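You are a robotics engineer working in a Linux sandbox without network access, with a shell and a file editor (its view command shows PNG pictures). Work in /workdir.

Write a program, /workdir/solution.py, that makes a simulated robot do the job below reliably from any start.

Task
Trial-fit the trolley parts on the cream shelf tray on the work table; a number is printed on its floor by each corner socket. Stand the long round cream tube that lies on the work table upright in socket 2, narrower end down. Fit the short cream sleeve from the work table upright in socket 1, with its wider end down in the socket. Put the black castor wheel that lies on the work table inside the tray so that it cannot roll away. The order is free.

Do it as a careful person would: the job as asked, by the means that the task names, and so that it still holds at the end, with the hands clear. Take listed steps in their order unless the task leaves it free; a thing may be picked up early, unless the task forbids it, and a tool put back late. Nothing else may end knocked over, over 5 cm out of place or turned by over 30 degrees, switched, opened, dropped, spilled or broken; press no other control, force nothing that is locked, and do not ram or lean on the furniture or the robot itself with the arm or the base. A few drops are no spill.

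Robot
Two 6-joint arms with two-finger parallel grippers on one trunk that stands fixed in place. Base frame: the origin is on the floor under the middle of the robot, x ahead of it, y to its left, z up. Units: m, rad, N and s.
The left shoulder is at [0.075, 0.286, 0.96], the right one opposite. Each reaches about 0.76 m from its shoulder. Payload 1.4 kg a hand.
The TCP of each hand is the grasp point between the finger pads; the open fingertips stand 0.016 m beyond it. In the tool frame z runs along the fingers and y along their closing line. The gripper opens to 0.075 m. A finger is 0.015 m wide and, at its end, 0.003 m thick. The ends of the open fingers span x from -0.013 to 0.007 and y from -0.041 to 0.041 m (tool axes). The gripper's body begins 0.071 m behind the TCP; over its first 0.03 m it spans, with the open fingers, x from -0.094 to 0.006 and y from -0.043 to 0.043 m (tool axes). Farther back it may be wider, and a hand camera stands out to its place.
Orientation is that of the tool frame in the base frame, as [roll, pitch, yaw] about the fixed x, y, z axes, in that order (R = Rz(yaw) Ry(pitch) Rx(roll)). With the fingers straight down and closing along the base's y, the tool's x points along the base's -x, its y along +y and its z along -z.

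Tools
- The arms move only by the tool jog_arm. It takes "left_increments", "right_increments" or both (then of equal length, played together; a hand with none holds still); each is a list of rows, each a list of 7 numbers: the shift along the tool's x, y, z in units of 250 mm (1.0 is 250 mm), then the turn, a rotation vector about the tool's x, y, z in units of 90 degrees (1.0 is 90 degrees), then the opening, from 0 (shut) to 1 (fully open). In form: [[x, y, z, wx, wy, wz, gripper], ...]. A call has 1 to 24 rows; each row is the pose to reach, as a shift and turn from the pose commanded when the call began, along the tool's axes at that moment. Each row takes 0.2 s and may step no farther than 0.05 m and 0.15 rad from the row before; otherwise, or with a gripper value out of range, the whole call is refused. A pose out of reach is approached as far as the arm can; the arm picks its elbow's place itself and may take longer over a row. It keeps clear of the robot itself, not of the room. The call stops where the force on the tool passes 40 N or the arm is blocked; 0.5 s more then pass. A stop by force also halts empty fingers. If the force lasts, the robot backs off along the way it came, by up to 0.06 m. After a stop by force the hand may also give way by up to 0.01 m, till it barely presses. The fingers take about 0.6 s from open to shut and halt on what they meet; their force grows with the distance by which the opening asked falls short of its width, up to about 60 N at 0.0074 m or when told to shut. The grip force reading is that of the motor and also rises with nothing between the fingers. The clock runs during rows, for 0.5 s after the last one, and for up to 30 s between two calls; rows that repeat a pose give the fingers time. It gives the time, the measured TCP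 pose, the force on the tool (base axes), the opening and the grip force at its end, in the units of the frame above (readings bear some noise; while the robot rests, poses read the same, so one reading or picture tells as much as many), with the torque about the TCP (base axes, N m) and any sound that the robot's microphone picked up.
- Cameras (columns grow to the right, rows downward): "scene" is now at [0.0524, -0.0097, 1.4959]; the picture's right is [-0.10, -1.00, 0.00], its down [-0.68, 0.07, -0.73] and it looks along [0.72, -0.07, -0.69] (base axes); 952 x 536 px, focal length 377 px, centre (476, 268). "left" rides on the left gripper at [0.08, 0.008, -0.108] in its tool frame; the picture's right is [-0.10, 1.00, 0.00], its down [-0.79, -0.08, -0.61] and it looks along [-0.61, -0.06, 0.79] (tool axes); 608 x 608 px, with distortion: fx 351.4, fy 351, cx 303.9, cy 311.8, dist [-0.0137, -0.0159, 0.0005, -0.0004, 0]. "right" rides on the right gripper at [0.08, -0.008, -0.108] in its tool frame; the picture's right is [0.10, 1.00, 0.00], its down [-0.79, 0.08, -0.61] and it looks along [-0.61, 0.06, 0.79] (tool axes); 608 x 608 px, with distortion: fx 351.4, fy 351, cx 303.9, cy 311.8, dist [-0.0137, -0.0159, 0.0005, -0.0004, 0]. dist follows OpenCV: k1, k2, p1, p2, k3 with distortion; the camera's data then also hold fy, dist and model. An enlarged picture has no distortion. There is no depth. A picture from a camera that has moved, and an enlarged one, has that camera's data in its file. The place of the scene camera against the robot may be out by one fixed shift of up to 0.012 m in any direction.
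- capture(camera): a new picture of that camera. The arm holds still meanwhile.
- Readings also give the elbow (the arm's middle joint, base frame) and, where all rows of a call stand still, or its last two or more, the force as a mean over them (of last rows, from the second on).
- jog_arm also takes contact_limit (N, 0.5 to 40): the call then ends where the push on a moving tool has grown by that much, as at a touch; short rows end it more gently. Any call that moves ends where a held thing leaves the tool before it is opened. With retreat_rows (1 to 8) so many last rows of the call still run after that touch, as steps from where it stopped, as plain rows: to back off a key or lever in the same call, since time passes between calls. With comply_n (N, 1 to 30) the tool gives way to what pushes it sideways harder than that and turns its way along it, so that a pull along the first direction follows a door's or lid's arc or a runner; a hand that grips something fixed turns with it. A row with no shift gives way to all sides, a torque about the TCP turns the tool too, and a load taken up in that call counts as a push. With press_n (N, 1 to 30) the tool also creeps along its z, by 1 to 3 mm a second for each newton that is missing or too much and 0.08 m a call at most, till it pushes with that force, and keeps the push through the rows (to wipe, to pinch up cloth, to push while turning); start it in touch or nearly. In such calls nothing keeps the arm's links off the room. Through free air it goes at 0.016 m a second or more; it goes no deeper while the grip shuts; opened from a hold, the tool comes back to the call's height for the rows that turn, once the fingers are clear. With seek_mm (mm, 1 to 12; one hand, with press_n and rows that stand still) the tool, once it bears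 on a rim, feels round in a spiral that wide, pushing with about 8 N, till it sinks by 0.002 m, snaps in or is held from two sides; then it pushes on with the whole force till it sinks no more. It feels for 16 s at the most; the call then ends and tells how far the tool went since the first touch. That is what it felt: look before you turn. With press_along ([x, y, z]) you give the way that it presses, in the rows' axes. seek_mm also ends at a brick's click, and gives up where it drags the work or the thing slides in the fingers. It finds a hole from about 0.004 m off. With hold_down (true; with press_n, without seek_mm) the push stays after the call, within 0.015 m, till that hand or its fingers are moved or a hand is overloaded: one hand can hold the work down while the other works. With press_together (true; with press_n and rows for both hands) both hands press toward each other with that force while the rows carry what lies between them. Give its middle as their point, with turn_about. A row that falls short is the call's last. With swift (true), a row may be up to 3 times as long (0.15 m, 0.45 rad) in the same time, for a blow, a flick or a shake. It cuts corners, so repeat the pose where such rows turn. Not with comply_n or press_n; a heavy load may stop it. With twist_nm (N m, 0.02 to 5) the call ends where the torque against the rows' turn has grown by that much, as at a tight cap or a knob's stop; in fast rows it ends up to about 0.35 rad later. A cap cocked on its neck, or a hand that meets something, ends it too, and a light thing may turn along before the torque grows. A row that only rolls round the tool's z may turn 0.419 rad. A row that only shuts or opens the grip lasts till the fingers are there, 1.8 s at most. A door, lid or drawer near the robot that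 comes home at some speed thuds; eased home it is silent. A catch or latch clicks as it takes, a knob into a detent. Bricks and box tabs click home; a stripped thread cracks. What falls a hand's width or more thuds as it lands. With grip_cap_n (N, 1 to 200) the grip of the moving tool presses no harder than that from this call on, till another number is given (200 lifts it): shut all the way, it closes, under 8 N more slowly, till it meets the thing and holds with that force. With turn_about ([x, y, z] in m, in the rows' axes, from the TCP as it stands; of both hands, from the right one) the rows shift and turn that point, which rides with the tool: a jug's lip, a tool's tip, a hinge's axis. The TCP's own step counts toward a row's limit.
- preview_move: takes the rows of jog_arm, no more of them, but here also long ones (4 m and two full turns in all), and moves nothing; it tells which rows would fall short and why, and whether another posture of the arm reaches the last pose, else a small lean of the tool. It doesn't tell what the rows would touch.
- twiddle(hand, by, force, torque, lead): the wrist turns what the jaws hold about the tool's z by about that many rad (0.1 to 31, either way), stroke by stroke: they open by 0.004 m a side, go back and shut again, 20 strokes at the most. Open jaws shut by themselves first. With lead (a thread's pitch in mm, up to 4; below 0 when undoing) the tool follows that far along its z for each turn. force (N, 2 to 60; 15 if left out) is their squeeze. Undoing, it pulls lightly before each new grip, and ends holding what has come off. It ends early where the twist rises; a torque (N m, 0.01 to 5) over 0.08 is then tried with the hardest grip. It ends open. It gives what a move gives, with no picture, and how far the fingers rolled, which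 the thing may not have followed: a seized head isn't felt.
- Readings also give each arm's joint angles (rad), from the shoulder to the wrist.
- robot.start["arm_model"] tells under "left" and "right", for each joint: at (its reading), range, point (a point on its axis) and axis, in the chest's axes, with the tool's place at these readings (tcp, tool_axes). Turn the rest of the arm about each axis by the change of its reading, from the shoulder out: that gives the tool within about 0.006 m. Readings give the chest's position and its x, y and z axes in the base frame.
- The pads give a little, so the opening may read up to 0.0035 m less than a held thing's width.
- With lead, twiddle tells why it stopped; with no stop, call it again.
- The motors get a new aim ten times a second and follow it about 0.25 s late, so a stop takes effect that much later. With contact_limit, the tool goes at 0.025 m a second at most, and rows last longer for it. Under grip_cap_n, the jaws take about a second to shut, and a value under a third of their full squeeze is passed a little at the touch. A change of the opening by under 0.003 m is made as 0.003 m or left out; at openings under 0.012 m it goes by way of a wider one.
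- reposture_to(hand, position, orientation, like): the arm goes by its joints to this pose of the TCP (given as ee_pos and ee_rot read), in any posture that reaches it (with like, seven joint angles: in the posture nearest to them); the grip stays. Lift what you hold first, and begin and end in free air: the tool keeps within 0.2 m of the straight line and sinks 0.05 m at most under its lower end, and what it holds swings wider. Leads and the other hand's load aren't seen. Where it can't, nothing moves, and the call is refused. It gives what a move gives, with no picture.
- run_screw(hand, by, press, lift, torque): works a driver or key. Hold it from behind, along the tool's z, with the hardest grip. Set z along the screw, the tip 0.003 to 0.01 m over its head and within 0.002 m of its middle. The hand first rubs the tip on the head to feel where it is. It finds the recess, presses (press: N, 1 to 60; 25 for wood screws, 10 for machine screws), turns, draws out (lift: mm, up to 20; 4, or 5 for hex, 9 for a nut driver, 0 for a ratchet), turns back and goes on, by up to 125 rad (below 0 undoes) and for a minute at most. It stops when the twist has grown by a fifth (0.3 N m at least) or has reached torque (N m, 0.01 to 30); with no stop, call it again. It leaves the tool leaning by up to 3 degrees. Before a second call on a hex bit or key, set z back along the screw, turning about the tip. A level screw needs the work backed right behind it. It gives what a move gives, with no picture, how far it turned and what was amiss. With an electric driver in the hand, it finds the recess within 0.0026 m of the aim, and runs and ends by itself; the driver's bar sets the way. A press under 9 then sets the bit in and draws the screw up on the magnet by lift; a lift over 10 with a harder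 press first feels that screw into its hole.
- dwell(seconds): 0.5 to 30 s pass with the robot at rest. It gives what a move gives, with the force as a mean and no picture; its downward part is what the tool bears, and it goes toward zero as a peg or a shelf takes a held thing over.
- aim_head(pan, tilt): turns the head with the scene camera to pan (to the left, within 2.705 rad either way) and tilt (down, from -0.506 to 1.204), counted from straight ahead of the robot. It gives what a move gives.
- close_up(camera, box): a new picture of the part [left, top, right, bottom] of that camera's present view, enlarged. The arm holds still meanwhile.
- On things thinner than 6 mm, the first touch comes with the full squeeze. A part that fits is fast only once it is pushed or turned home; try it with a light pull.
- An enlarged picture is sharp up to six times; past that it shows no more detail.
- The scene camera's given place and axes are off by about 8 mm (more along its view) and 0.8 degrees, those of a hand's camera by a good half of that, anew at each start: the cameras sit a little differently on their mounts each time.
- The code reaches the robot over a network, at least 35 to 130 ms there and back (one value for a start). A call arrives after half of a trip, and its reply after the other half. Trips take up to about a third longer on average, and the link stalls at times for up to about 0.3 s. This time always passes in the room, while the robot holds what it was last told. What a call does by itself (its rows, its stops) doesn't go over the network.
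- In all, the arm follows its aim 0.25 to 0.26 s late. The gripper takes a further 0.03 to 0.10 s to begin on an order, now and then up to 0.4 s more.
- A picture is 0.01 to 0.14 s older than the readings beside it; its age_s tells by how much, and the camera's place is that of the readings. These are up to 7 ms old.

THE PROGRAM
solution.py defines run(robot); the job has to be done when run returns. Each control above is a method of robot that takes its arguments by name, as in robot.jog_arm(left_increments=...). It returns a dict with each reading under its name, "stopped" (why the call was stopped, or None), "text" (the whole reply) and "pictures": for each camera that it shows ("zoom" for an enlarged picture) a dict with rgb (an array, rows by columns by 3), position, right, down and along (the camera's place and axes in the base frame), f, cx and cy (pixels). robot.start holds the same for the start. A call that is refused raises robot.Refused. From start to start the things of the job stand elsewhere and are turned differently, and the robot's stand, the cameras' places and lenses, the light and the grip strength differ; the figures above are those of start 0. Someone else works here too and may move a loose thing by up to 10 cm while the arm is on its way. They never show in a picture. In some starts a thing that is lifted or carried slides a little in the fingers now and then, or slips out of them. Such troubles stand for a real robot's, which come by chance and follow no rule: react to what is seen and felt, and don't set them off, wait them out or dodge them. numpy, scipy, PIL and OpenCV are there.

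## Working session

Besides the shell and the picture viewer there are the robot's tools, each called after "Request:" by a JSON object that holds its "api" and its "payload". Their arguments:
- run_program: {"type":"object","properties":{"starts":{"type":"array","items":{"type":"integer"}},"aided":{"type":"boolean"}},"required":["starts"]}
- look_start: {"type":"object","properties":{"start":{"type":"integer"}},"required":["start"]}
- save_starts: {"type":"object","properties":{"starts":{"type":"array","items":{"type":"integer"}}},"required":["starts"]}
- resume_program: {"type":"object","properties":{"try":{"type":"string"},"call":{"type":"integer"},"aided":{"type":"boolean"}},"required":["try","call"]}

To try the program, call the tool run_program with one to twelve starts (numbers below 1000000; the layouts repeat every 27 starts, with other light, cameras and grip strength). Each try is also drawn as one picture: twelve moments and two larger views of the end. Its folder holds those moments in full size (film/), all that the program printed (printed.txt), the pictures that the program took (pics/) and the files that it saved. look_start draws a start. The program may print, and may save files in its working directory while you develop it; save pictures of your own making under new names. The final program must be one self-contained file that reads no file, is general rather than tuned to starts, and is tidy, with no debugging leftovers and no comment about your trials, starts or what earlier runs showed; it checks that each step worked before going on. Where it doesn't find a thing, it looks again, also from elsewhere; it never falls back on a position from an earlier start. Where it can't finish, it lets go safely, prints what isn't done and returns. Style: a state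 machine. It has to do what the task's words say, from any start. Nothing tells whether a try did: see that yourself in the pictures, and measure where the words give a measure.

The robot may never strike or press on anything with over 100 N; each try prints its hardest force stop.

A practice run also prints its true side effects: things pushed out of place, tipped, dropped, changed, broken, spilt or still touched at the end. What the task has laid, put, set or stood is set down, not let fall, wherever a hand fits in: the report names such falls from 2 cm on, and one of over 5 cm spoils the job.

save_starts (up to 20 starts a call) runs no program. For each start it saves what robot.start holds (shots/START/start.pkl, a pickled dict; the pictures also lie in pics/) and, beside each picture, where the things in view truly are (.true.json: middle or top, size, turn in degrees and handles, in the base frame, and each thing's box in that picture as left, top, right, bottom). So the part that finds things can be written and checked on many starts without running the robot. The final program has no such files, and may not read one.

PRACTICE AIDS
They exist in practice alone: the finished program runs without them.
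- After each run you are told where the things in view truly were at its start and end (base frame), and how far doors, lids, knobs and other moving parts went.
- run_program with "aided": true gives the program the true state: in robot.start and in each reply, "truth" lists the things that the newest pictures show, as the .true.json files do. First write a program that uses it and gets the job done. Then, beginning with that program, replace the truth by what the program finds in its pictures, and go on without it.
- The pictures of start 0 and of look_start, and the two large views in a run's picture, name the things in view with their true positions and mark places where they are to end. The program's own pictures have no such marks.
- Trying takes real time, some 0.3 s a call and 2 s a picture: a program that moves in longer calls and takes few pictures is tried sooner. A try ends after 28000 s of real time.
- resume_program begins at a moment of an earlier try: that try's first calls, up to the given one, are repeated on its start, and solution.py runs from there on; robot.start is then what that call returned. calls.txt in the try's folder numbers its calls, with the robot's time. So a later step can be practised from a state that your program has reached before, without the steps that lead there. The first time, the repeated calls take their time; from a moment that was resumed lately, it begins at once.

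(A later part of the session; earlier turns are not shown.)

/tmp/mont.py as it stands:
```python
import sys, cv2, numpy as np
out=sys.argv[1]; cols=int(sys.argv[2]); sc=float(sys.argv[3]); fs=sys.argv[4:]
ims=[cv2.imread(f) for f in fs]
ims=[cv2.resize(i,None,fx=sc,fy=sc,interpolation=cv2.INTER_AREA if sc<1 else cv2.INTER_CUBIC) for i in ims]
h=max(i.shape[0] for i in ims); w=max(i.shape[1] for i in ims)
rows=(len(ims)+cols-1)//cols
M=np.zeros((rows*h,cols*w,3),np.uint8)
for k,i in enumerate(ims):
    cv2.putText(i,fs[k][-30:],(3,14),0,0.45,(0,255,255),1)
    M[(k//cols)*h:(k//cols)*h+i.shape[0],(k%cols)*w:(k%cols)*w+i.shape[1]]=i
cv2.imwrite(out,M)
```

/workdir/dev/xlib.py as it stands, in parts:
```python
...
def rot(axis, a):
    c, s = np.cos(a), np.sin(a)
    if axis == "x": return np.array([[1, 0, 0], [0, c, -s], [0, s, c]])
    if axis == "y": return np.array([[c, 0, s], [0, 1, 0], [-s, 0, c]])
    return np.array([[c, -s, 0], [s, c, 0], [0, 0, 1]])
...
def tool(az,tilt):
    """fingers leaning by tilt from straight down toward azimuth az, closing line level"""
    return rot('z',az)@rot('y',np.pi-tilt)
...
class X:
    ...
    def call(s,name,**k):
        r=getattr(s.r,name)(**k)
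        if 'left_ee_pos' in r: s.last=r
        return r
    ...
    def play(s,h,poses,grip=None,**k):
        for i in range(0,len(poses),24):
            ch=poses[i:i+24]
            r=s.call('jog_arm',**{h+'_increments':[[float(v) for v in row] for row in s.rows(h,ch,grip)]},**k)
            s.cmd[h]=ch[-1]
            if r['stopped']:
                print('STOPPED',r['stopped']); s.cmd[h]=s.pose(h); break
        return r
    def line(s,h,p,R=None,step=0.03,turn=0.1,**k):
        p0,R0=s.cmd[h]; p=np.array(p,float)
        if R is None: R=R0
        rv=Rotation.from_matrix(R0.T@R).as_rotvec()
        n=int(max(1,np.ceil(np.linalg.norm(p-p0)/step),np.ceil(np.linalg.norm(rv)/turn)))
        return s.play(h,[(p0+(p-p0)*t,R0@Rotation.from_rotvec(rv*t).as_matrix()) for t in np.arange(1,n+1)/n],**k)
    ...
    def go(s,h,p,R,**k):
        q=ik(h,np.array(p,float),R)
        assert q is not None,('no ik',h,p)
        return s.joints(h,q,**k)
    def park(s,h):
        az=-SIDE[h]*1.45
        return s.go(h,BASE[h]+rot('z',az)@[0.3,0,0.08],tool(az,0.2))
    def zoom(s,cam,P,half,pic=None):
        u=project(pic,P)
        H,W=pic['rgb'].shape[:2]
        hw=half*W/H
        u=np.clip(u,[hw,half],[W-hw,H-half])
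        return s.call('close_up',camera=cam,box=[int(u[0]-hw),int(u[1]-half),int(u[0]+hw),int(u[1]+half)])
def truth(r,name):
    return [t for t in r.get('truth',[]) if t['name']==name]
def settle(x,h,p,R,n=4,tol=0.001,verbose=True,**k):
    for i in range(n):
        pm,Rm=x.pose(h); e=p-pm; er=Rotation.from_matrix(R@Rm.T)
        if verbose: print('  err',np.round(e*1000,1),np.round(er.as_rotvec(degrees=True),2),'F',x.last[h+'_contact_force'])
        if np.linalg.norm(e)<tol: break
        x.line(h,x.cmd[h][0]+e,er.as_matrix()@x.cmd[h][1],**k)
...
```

Request:
{"api": "run_program", "payload": {"starts": [29,12], "aided": true}}

```text
start 29: the program ran to its end; ended at 64 s after 69 calls; force stops 0; side effects: post is still touched; sleeve is still touched; picture: runs/005_start29/film.png
truly, at the start (base frame, m): trolley post middle [0.452, -0.371, 0.777], turned -124.0 degrees; shelf tray socket number 2 top [0.82, -0.206, 0.785], turned -6.0 degrees; castor middle [0.296, -0.385, 0.768], turned 140.0 degrees; shelf tray top [0.68, 0.059, 0.771], turned -6.0 degrees; short sleeve middle [0.427, 0.275, 0.787], turned -103.0 degrees; shelf tray socket number 1 top [0.492, -0.174, 0.785], turned -6.0 degrees; castor wheel middle [0.273, -0.402, 0.799], turned to 57.9 degrees (shut 0.0, open 360.0); castor wheel middle [0.263, -0.409, 0.778], turned to 58.6 degrees (shut 0.0, open 360.0); castor swivel middle [0.274, -0.4, 0.784], turned to -8.3 degrees (shut 0.0, open 360.0)
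truly, at the end (base frame, m): trolley post middle [0.397, -0.5, 1.033], turned -36.0 degrees; shelf tray socket number 2 top [0.82, -0.206, 0.785], turned -6.0 degrees; castor middle [0.296, -0.385, 0.768], turned 140.0 degrees; shelf tray top [0.68, 0.059, 0.771], turned -6.0 degrees; short sleeve middle [0.491, -0.171, 0.838], turned -147.0 degrees; shelf tray socket number 1 top [0.492, -0.174, 0.785], turned -6.0 degrees; castor wheel middle [0.273, -0.402, 0.799], turned to 57.9 degrees (shut 0.0, open 360.0); castor swivel middle [0.274, -0.4, 0.784], turned to -8.3 degrees (shut 0.0, open 360.0); castor wheel middle [0.263, -0.409, 0.778], turned to 58.6 degrees (shut 0.0, open 360.0); shelf tray middle [0.68, 0.059, 0.783], turned -6.0 degrees
truly, parts that move: castor wheel turns from 0 (shut) to 360 (open) degrees: 57.9 at the start, 57.9 to 58.6 on the way, 58.6 at the end; castor swivel turns from 0 (shut) to 360 (open) degrees: -8.3 at the start, -8.3 to -8.3 on the way, -8.3 at the end
shut [0.45, -0.373, 0.777] -124.0 90 in tool [-106.     0.2  -44.6] 0.0338 57.0 [-1.2, -0.2, 3.3]
lifted [0.445, -0.372, 0.801] -133.0 91 in tool [-106.1   -0.9  -44.7] 0.0338 56.5 [0.3, -0.3, -2.9]
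lifted [0.447, -0.372, 0.86] -134.0 91 in tool [-106.8   -1.1  -44.3] 0.0338 56.6 [-2.8, 0.1, -2.9]
upright [0.433, -0.203, 1.028] 20.0 1 in tool [-106.9    2.6  -53.5] 0.0338 55.9 [4.0, 0.3, -2.0]
upright [0.442, -0.196, 1.008] 21.0 1 in tool [-108.     4.3  -52.8] 0.0338 56.1 [-0.8, 0.3, -1.1]
upright [0.47, -0.183, 1.002] 21.0 1 in tool [-108.2    2.6  -53.8] 0.0338 56.4 [-0.5, -0.3, -0.2]
upright [0.487, -0.174, 0.994] 21.0 1 in tool [-108.5    2.1  -53.8] 0.0338 55.7 [-2.7, -1.3, 1.3]
around [0.427, 0.275, 0.787] -103.0 0 in tool [7.8 0.7 4.8] 0.0749 0.1 [0.9, 0.5, 1.5]
shut [0.427, 0.276, 0.787] -103.0 0 in tool [7.7 1.6 4.7] 0.03 57.4 [-0.1, 0.0, 0.4]
lifted [0.426, 0.276, 0.879] -103.0 1 in tool [8.2 1.3 5.2] 0.03 57.2 [2.4, -1.3, -3.7]
upright [0.47, -0.15, 0.873] -147.0 2 in tool [12.6  1.5  9.6] 0.03 56.8 [-6.4, 6.7, -1.3]
upright [0.492, -0.172, 0.851] -147.0 2 in tool [13.7  0.4 10.5] 0.03 57.0 [2.7, -2.8, 1.4]
upright [0.491, -0.171, 0.838] -147.0 1 in tool [13.5  1.   9.6] 0.03 57.1 [1.1, -2.3, 0.5]

start 12: the program crashed; ended at 49 s after 45 calls; force stops 0; side effects: post is still touched; picture: runs/005_start12/film.png
truly, at the start (base frame, m): trolley post middle [0.452, -0.271, 0.777], turned -124.0 degrees; shelf tray socket number 2 top [0.76, -0.104, 0.785], turned -9.0 degrees; castor middle [0.296, -0.285, 0.768], turned 140.0 degrees; shelf tray top [0.635, 0.168, 0.771], turned -9.0 degrees; short sleeve middle [0.258, 0.384, 0.787], turned -43.0 degrees; shelf tray socket number 1 top [0.434, -0.054, 0.785], turned -9.0 degrees; castor wheel middle [0.273, -0.302, 0.799], turned to 57.9 degrees (shut 0.0, open 360.0); castor wheel middle [0.263, -0.309, 0.778], turned to 58.6 degrees (shut 0.0, open 360.0); castor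 swivel middle [0.274, -0.3, 0.784], turned to -8.3 degrees (shut 0.0, open 360.0); shelf tray middle [0.635, 0.168, 0.783], turned -9.0 degrees
truly, at the end (base frame, m): trolley post middle [0.402, -0.492, 1.029], turned -35.0 degrees; shelf tray socket number 2 top [0.76, -0.104, 0.785], turned -9.0 degrees; castor middle [0.296, -0.285, 0.768], turned 140.0 degrees; shelf tray top [0.635, 0.168, 0.771], turned -9.0 degrees; short sleeve middle [0.258, 0.384, 0.787], turned -43.0 degrees; shelf tray socket number 1 top [0.434, -0.054, 0.785], turned -9.0 degrees; castor wheel middle [0.273, -0.302, 0.799], turned to 57.9 degrees (shut 0.0, open 360.0); castor swivel middle [0.274, -0.3, 0.784], turned to -8.3 degrees (shut 0.0, open 360.0); castor wheel middle [0.263, -0.309, 0.778], turned to 58.6 degrees (shut 0.0, open 360.0)
truly, parts that move: castor wheel turns from 0 (shut) to 360 (open) degrees: 57.9 at the start, 57.9 to 58.6 on the way, 58.6 at the end; castor swivel turns from 0 (shut) to 360 (open) degrees: -8.3 at the start, -8.3 to -8.3 on the way, -8.3 at the end
shut [0.454, -0.266, 0.777] -118.0 90 in tool [-105.4    8.6  -45.3] 0.0337 59.5 [-3.1, -0.6, 4.2]
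lifted [0.451, -0.264, 0.802] -128.0 91 in tool [-105.7    9.6  -44.7] 0.0337 59.1 [1.6, -1.7, -2.5]
lifted [0.452, -0.264, 0.861] -128.0 91 in tool [-106.2    9.4  -44.6] 0.0337 59.4 [-1.4, -0.6, -1.8]
upright [0.377, -0.072, 1.023] 23.0 6 in tool [-106.2   10.9  -45.6] 0.0337 59.4 [1.8, 0.8, -3.5]
upright [0.386, -0.067, 1.006] 23.0 6 in tool [-106.7   11.2  -45.9] 0.0337 59.8 [-2.1, -1.4, 0.7]
upright [0.413, -0.053, 0.996] 23.0 6 in tool [-106.6   10.9  -45.7] 0.0337 59.0 [-0.9, -1.1, 1.5]
upright [0.431, -0.043, 0.99] 23.0 6 in tool [-106.5   11.   -45.9] 0.0337 59.8 [0.7, 0.0, -0.4]
Traceback (most recent call last):
  File "solution.py", line 144, in run
    x.go(h,G-up*R[:,2]+[0,0,0.01],R); settle(x,h,G-up*R[:,2]+[0,0,0.01],R,1,verbose=False)
    ~~~~^^^^^^^^^^^^^^^^^^^^^^^^^^^^
  File "solution.py", line 86, in go
    assert q is not None,('no ik',h,p)
           ^^^^^^^^^^^^^
AssertionError: ('no ik', 'left', array([0.23196202, 0.37295358, 0.83328427]))
```

```bash
cd /workdir/runs/005_start29/pics; ls *.png | tr '\n' ' '; python3 /tmp/mont.py /tmp/m2.png 4 0.8 $(ls 0*_right.png | tail -3) $(ls *zoom.png | sed -n 1p) $(ls 0*_left.png | sed -n '4p;8p;9p') $(ls *zoom.png | sed -n 3p); python3 /tmp/mont.py /tmp/m1.png 2 0.7  $(ls *zoom.png | sed -n '2p;4p') $(ls *scene.png | tail -3 | sed -n '1p;3p')
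```

```text
000_left.png 000_right.png 000_scene.png 005_scene.png 006_scene.png 009_right.png 013_right.png 018_right.png 022_right.png 024_right.png 028_right.png 033_right.png 037_right.png 042_right.png 043_zoom.png 044_scene.png 045_zoom.png 048_scene.png 051_left.png 055_left.png 059_left.png 062_left.png 064_left.png 068_left.png 072_left.png 076_left.png 077_zoom.png 078_scene.png 079_zoom.png 
```

View /tmp/m2.png

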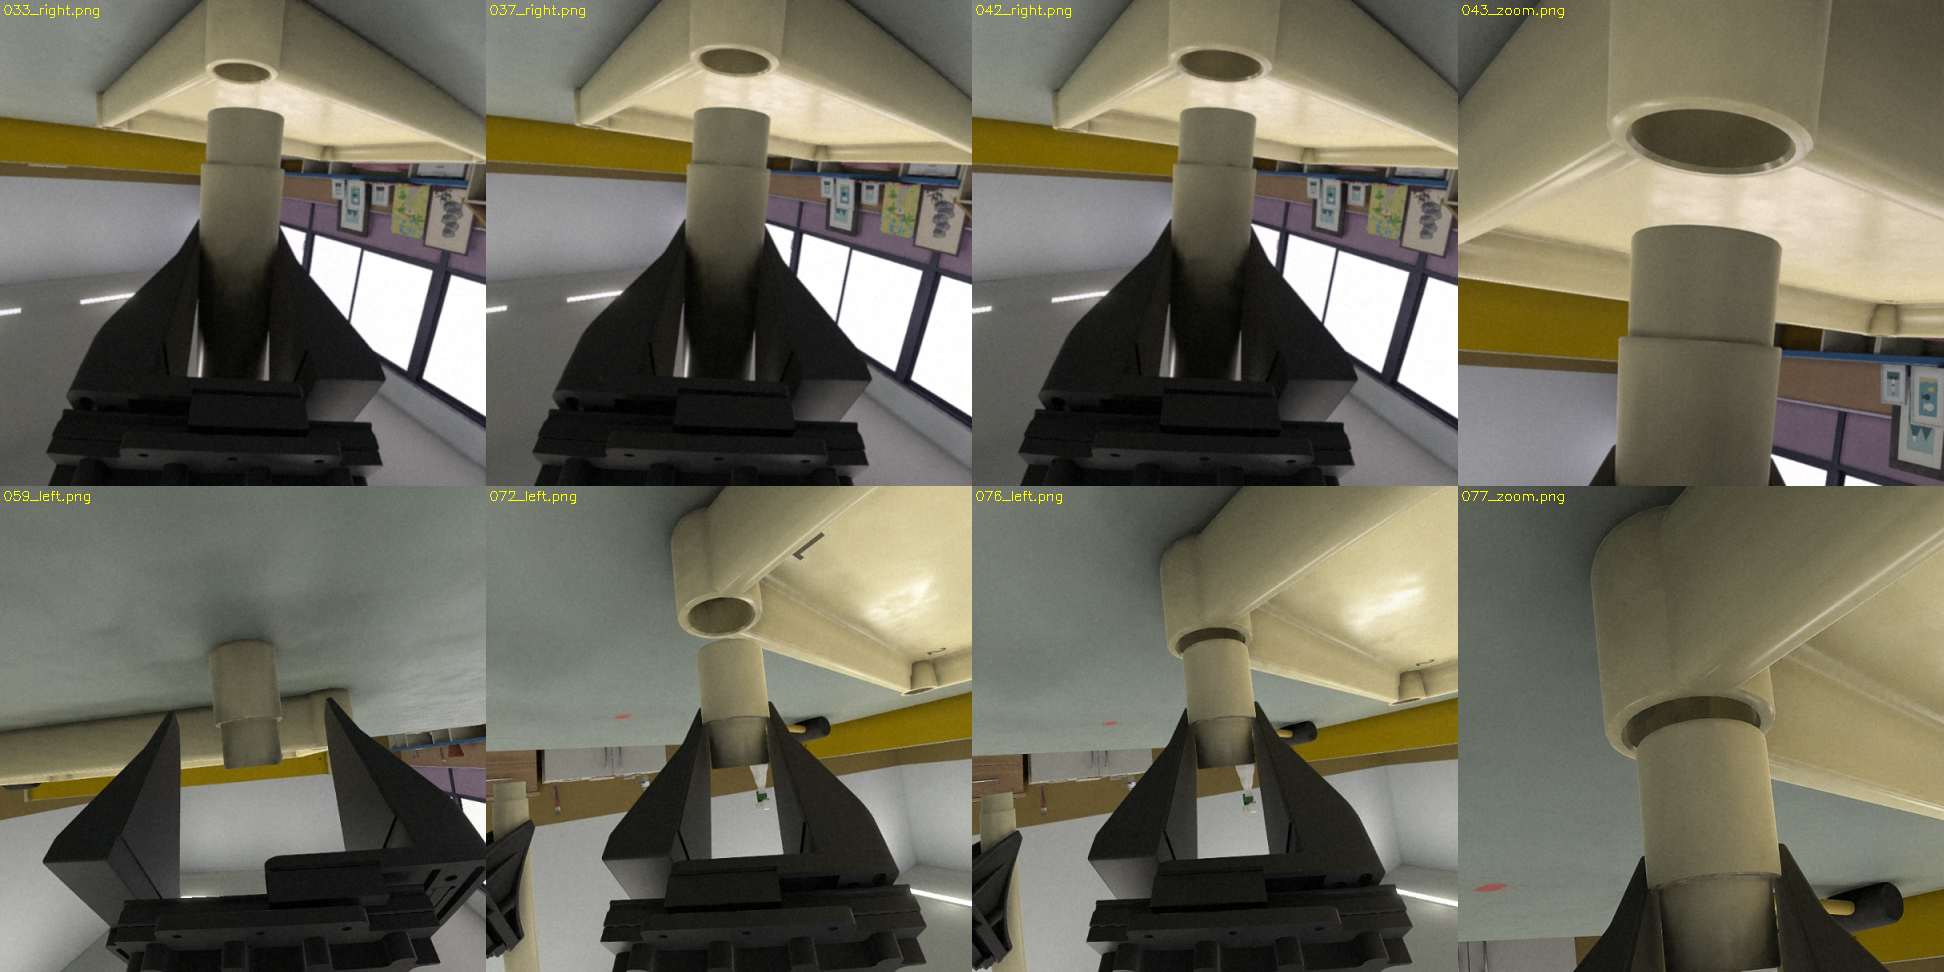

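View /tmp/m1.png

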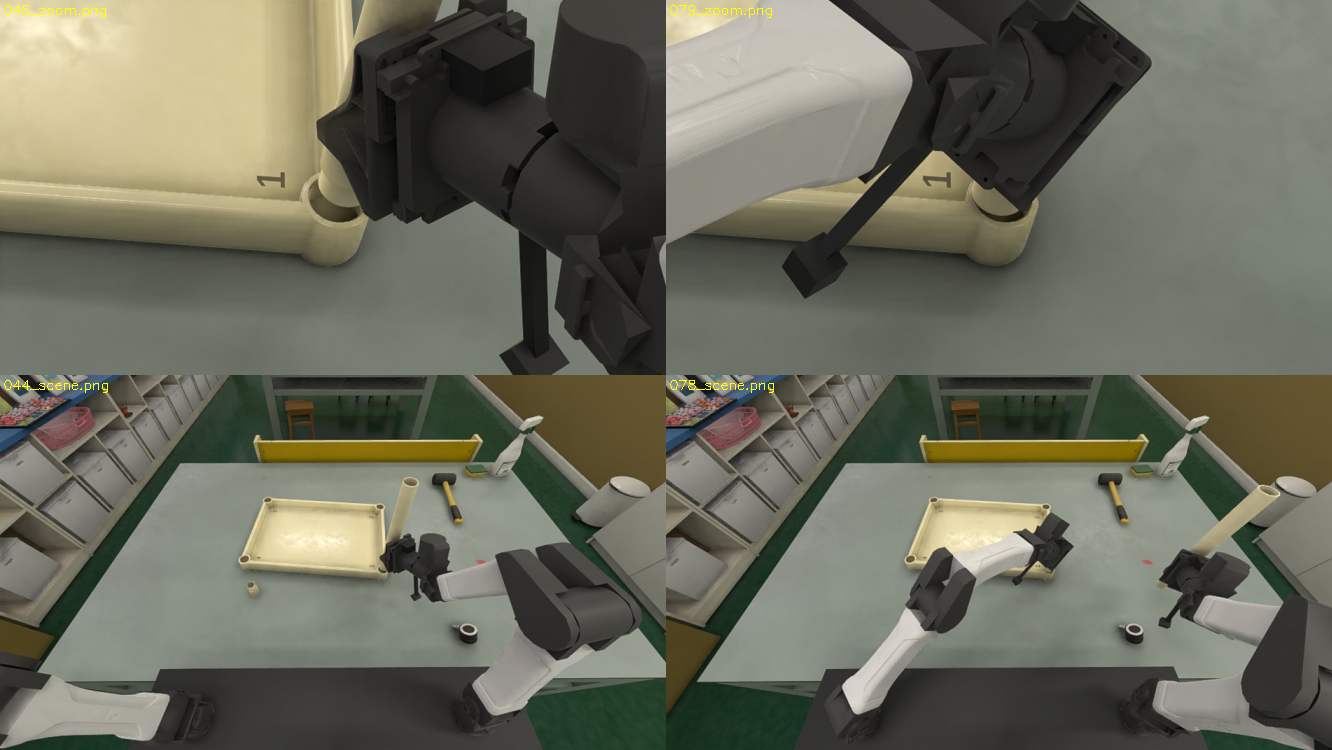

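```bash
cd /workdir/dev
cat > x4.py <<'E'
def run(robot):
    x=X(robot)
    x.park('left'); x.park('right')
    x.call('aim_head',pan=0.0,tilt=0.95)
    def tray():
        r=x.call('capture',camera='scene'); t=truth(r,'shelf tray')[0]; print('tray',t); 
        return np.array(t.get('top',t.get('centre'))),np.radians(t['yaw']),r['pictures']['scene']
    c,a,pic=tray(); Rt=rot('z',a)
    for v in [(-.165,-.25),(.165,-.25),(.165,.25),(-.165,.25)]:
        P=c+Rt@[*v,0]; P[2]=0.79; x.zoom('scene',P,45,pic)
    h='right'
    for v,az,lean in [((0,.25,0),a,0.0),((-.165,.1,0),a-np.pi/2,0.1)]:
        c,a,pic=tray(); Rt=rot('z',a)
        G=c+Rt@v; G[2]=0.798; R=tool(az,lean)
        x.grip[h]=0.7
        x.go(h,G+[0,0,0.08],R); settle(x,h,G+[0,0,0.08],R,1,verbose=False); x.call('capture',camera=h)
        x.line(h,x.cmd[h][0]-[0,0,0.08],step=0.015); settle(x,h,G,R,2); x.call('capture',camera=h)
        r=x.play(h,[x.cmd[h]],grip=0.0); print(r['right_width'],r['right_contact_force']); x.call('capture',camera=h)
        for d in [-0.04,-0.04,0.04,0.04]:
            r=x.line(h,x.cmd[h][0]+[d,0,0],step=0.008); print(r['right_ee_pos'],r['right_ee_rot'],r['right_width'],r['right_contact_force']); tray()
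        x.play(h,[x.cmd[h]],grip=0.7); x.line(h,x.cmd[h][0]+[0,0,0.08]); tray()
E
cat xlib.py x4.py > ../solution.py
```

```text
(no output)
```

Request:
{"api": "run_program", "payload": {"starts": [13], "aided": true}}

```text
start 13: the program ran to its end; ended at 53 s after 51 calls; force stops 0; side effects: none; picture: runs/006_start13/film.png
truly, at the start (base frame, m): trolley post middle [0.402, -0.321, 0.777], turned -124.0 degrees; castor middle [0.246, -0.335, 0.768], turned 140.0 degrees; shelf tray top [0.555, 0.034, 0.771], turned 91.0 degrees; short sleeve middle [0.463, 0.339, 0.787], turned -26.0 degrees; shelf tray socket number 1 top [0.807, -0.129, 0.785], turned 91.0 degrees; castor wheel middle [0.223, -0.352, 0.799], turned to 57.9 degrees (shut 0.0, open 360.0); castor swivel middle [0.224, -0.35, 0.784], turned to -8.3 degrees (shut 0.0, open 360.0); castor wheel middle [0.213, -0.359, 0.778], turned to 58.6 degrees (shut 0.0, open 360.0); shelf tray middle [0.555, 0.034, 0.783], turned 91.0 degrees
truly, at the end (base frame, m): trolley post middle [0.402, -0.321, 0.777], turned -124.0 degrees; shelf tray socket number 2 top [0.78, 0.249, 0.785], turned 95.0 degrees; castor middle [0.246, -0.335, 0.768], turned 140.0 degrees; shelf tray top [0.546, 0.062, 0.771], turned 95.0 degrees; short sleeve middle [0.463, 0.339, 0.787], turned -26.0 degrees; shelf tray socket number 1 top [0.81, -0.079, 0.785], turned 95.0 degrees; shelf tray middle [0.546, 0.062, 0.783], turned 95.0 degrees; castor wheel middle [0.223, -0.352, 0.799], turned to 57.9 degrees (shut 0.0, open 360.0); castor swivel middle [0.224, -0.35, 0.784], turned to -8.3 degrees (shut 0.0, open 360.0)
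truly, parts that move: castor wheel turns from 0 (shut) to 360 (open) degrees: 57.9 at the start, 57.9 to 58.6 on the way, 58.6 at the end; castor swivel turns from 0 (shut) to 360 (open) degrees: -8.3 at the start, -8.3 to -8.3 on the way, -8.3 at the end; castor wheel turns from 0 (shut) to 360 (open) degrees: 57.9 at the start, 57.9 to 57.9 on the way, 57.9 at the end
tray {'name': 'shelf tray', 'top': [0.555, 0.034, 0.771], 'size': [0.29, 0.456], 'yaw': 91.0}
tray {'name': 'shelf tray', 'top': [0.555, 0.034, 0.771], 'size': [0.29, 0.456], 'yaw': 91.0}
  err [-2.2 -4.4 -4.2] [-0.4   0.08 -0.19] F [-2.3, -1.0, 2.1]
  err [ 0.1 -0.3  1. ] [ 0.   -0.09 -0.19] F [-0.9, 0.1, 0.8]
0.0175 [1.0, 1.7, 0.9]
[0.2838, 0.0282, 0.7961] [-3.081, -0.005, -1.567] 0.0173 [6.0, 4.1, 2.2]
tray {'name': 'shelf tray', 'top': [0.545, 0.039, 0.771], 'size': [0.29, 0.456], 'yaw': 92.0}
[0.2454, 0.0289, 0.7968] [-3.07, -0.003, -1.562] 0.017 [4.2, 3.2, 3.3]
tray {'name': 'shelf tray', 'top': [0.507, 0.043, 0.771], 'size': [0.29, 0.456], 'yaw': 93.0}
[0.2656, 0.0272, 0.7965] [-3.119, -0.009, -1.562] 0.0173 [-6.8, -7.4, 1.6]
tray {'name': 'shelf tray', 'top': [0.524, 0.044, 0.771], 'size': [0.29, 0.456], 'yaw': 93.0}
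[0.3062, 0.0275, 0.7968] [-3.121, -0.012, -1.557] 0.0173 [-5.0, -3.6, 0.6]
tray {'name': 'shelf tray', 'top': [0.564, 0.046, 0.771], 'size': [0.29, 0.456], 'yaw': 93.0}
tray {'name': 'shelf tray', 'top': [0.564, 0.046, 0.771], 'size': [0.29, 0.456], 'yaw': 93.0}
tray {'name': 'shelf tray', 'top': [0.564, 0.046, 0.771], 'size': [0.29, 0.456], 'yaw': 93.0}
  err [-3.1 -1.7 -6. ] [-0.22  0.74  0.2 ] F [-0.9, -0.2, 1.7]
  err [1.  0.3 2.8] [ 0.09 -0.23  0.29] F [-1.8, -0.5, 0.7]
0.0168 [2.9, 0.2, 0.6]
[0.4483, -0.1215, 0.7962] [3.115, 0.143, 3.124] 0.0168 [7.1, 1.1, 0.3]
tray {'name': 'shelf tray', 'top': [0.546, 0.053, 0.771], 'size': [0.29, 0.456], 'yaw': 92.0}
[0.4145, -0.1202, 0.7962] [3.115, 0.166, 3.107] 0.0168 [6.0, 2.0, 1.4]
tray {'name': 'shelf tray', 'top': [0.517, 0.052, 0.771], 'size': [0.29, 0.456], 'yaw': 91.0}
[0.4332, -0.121, 0.7963] [3.126, 0.11, 3.138] 0.0168 [-7.5, -2.0, 0.4]
tray {'name': 'shelf tray', 'top': [0.525, 0.057, 0.771], 'size': [0.29, 0.456], 'yaw': 93.0}
[0.4627, -0.1201, 0.7965] [3.124, 0.066, -3.112] 0.0168 [-5.4, -0.9, 0.5]
tray {'name': 'shelf tray', 'top': [0.546, 0.062, 0.771], 'size': [0.29, 0.456], 'yaw': 95.0}
tray {'name': 'shelf tray', 'top': [0.546, 0.062, 0.771], 'size': [0.29, 0.456], 'yaw': 95.0}
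```

```bash
cd /workdir/runs; python3 - <<'E'
import cv2,numpy as np
def crop(f,x,y,w,h,s): return cv2.resize(cv2.imread(f)[y:y+h,x:x+w],None,fx=s,fy=s,interpolation=cv2.INTER_CUBIC)
a=crop('005_start29/pics/043_zoom.png',150,90,330,200,2.4)
b=crop('003_start1/pics/010_zoom.png',390,170,198,120,4)
c=crop('003_start1/pics/017_zoom.png',190,85,330,200,2.4)
d=crop('003_start1/pics/007_zoom.png',70,130,198,120,4)
cv2.imwrite('/tmp/m1.png',np.vstack([np.hstack([a,b]),np.hstack([c,d])]))
E
ls 006_start13/pics/*.png | xargs -n1 basename | tr '\n' ' '; cd 006_start13/pics; python3 /tmp/mont.py /tmp/m2.png 4 0.5 $(ls *zoom.png) $(ls *_right.png | sed -n '2,5p')
```

```text
000_left.png 000_right.png 000_scene.png 005_scene.png 006_zoom.png 007_zoom.png 008_zoom.png 009_zoom.png 010_scene.png 015_right.png 020_right.png 022_right.png 024_scene.png 026_scene.png 028_scene.png 030_scene.png 033_scene.png 034_scene.png 037_right.png 042_right.png 044_right.png 046_scene.png 048_scene.png 050_scene.png 052_scene.png 055_scene.png 
```

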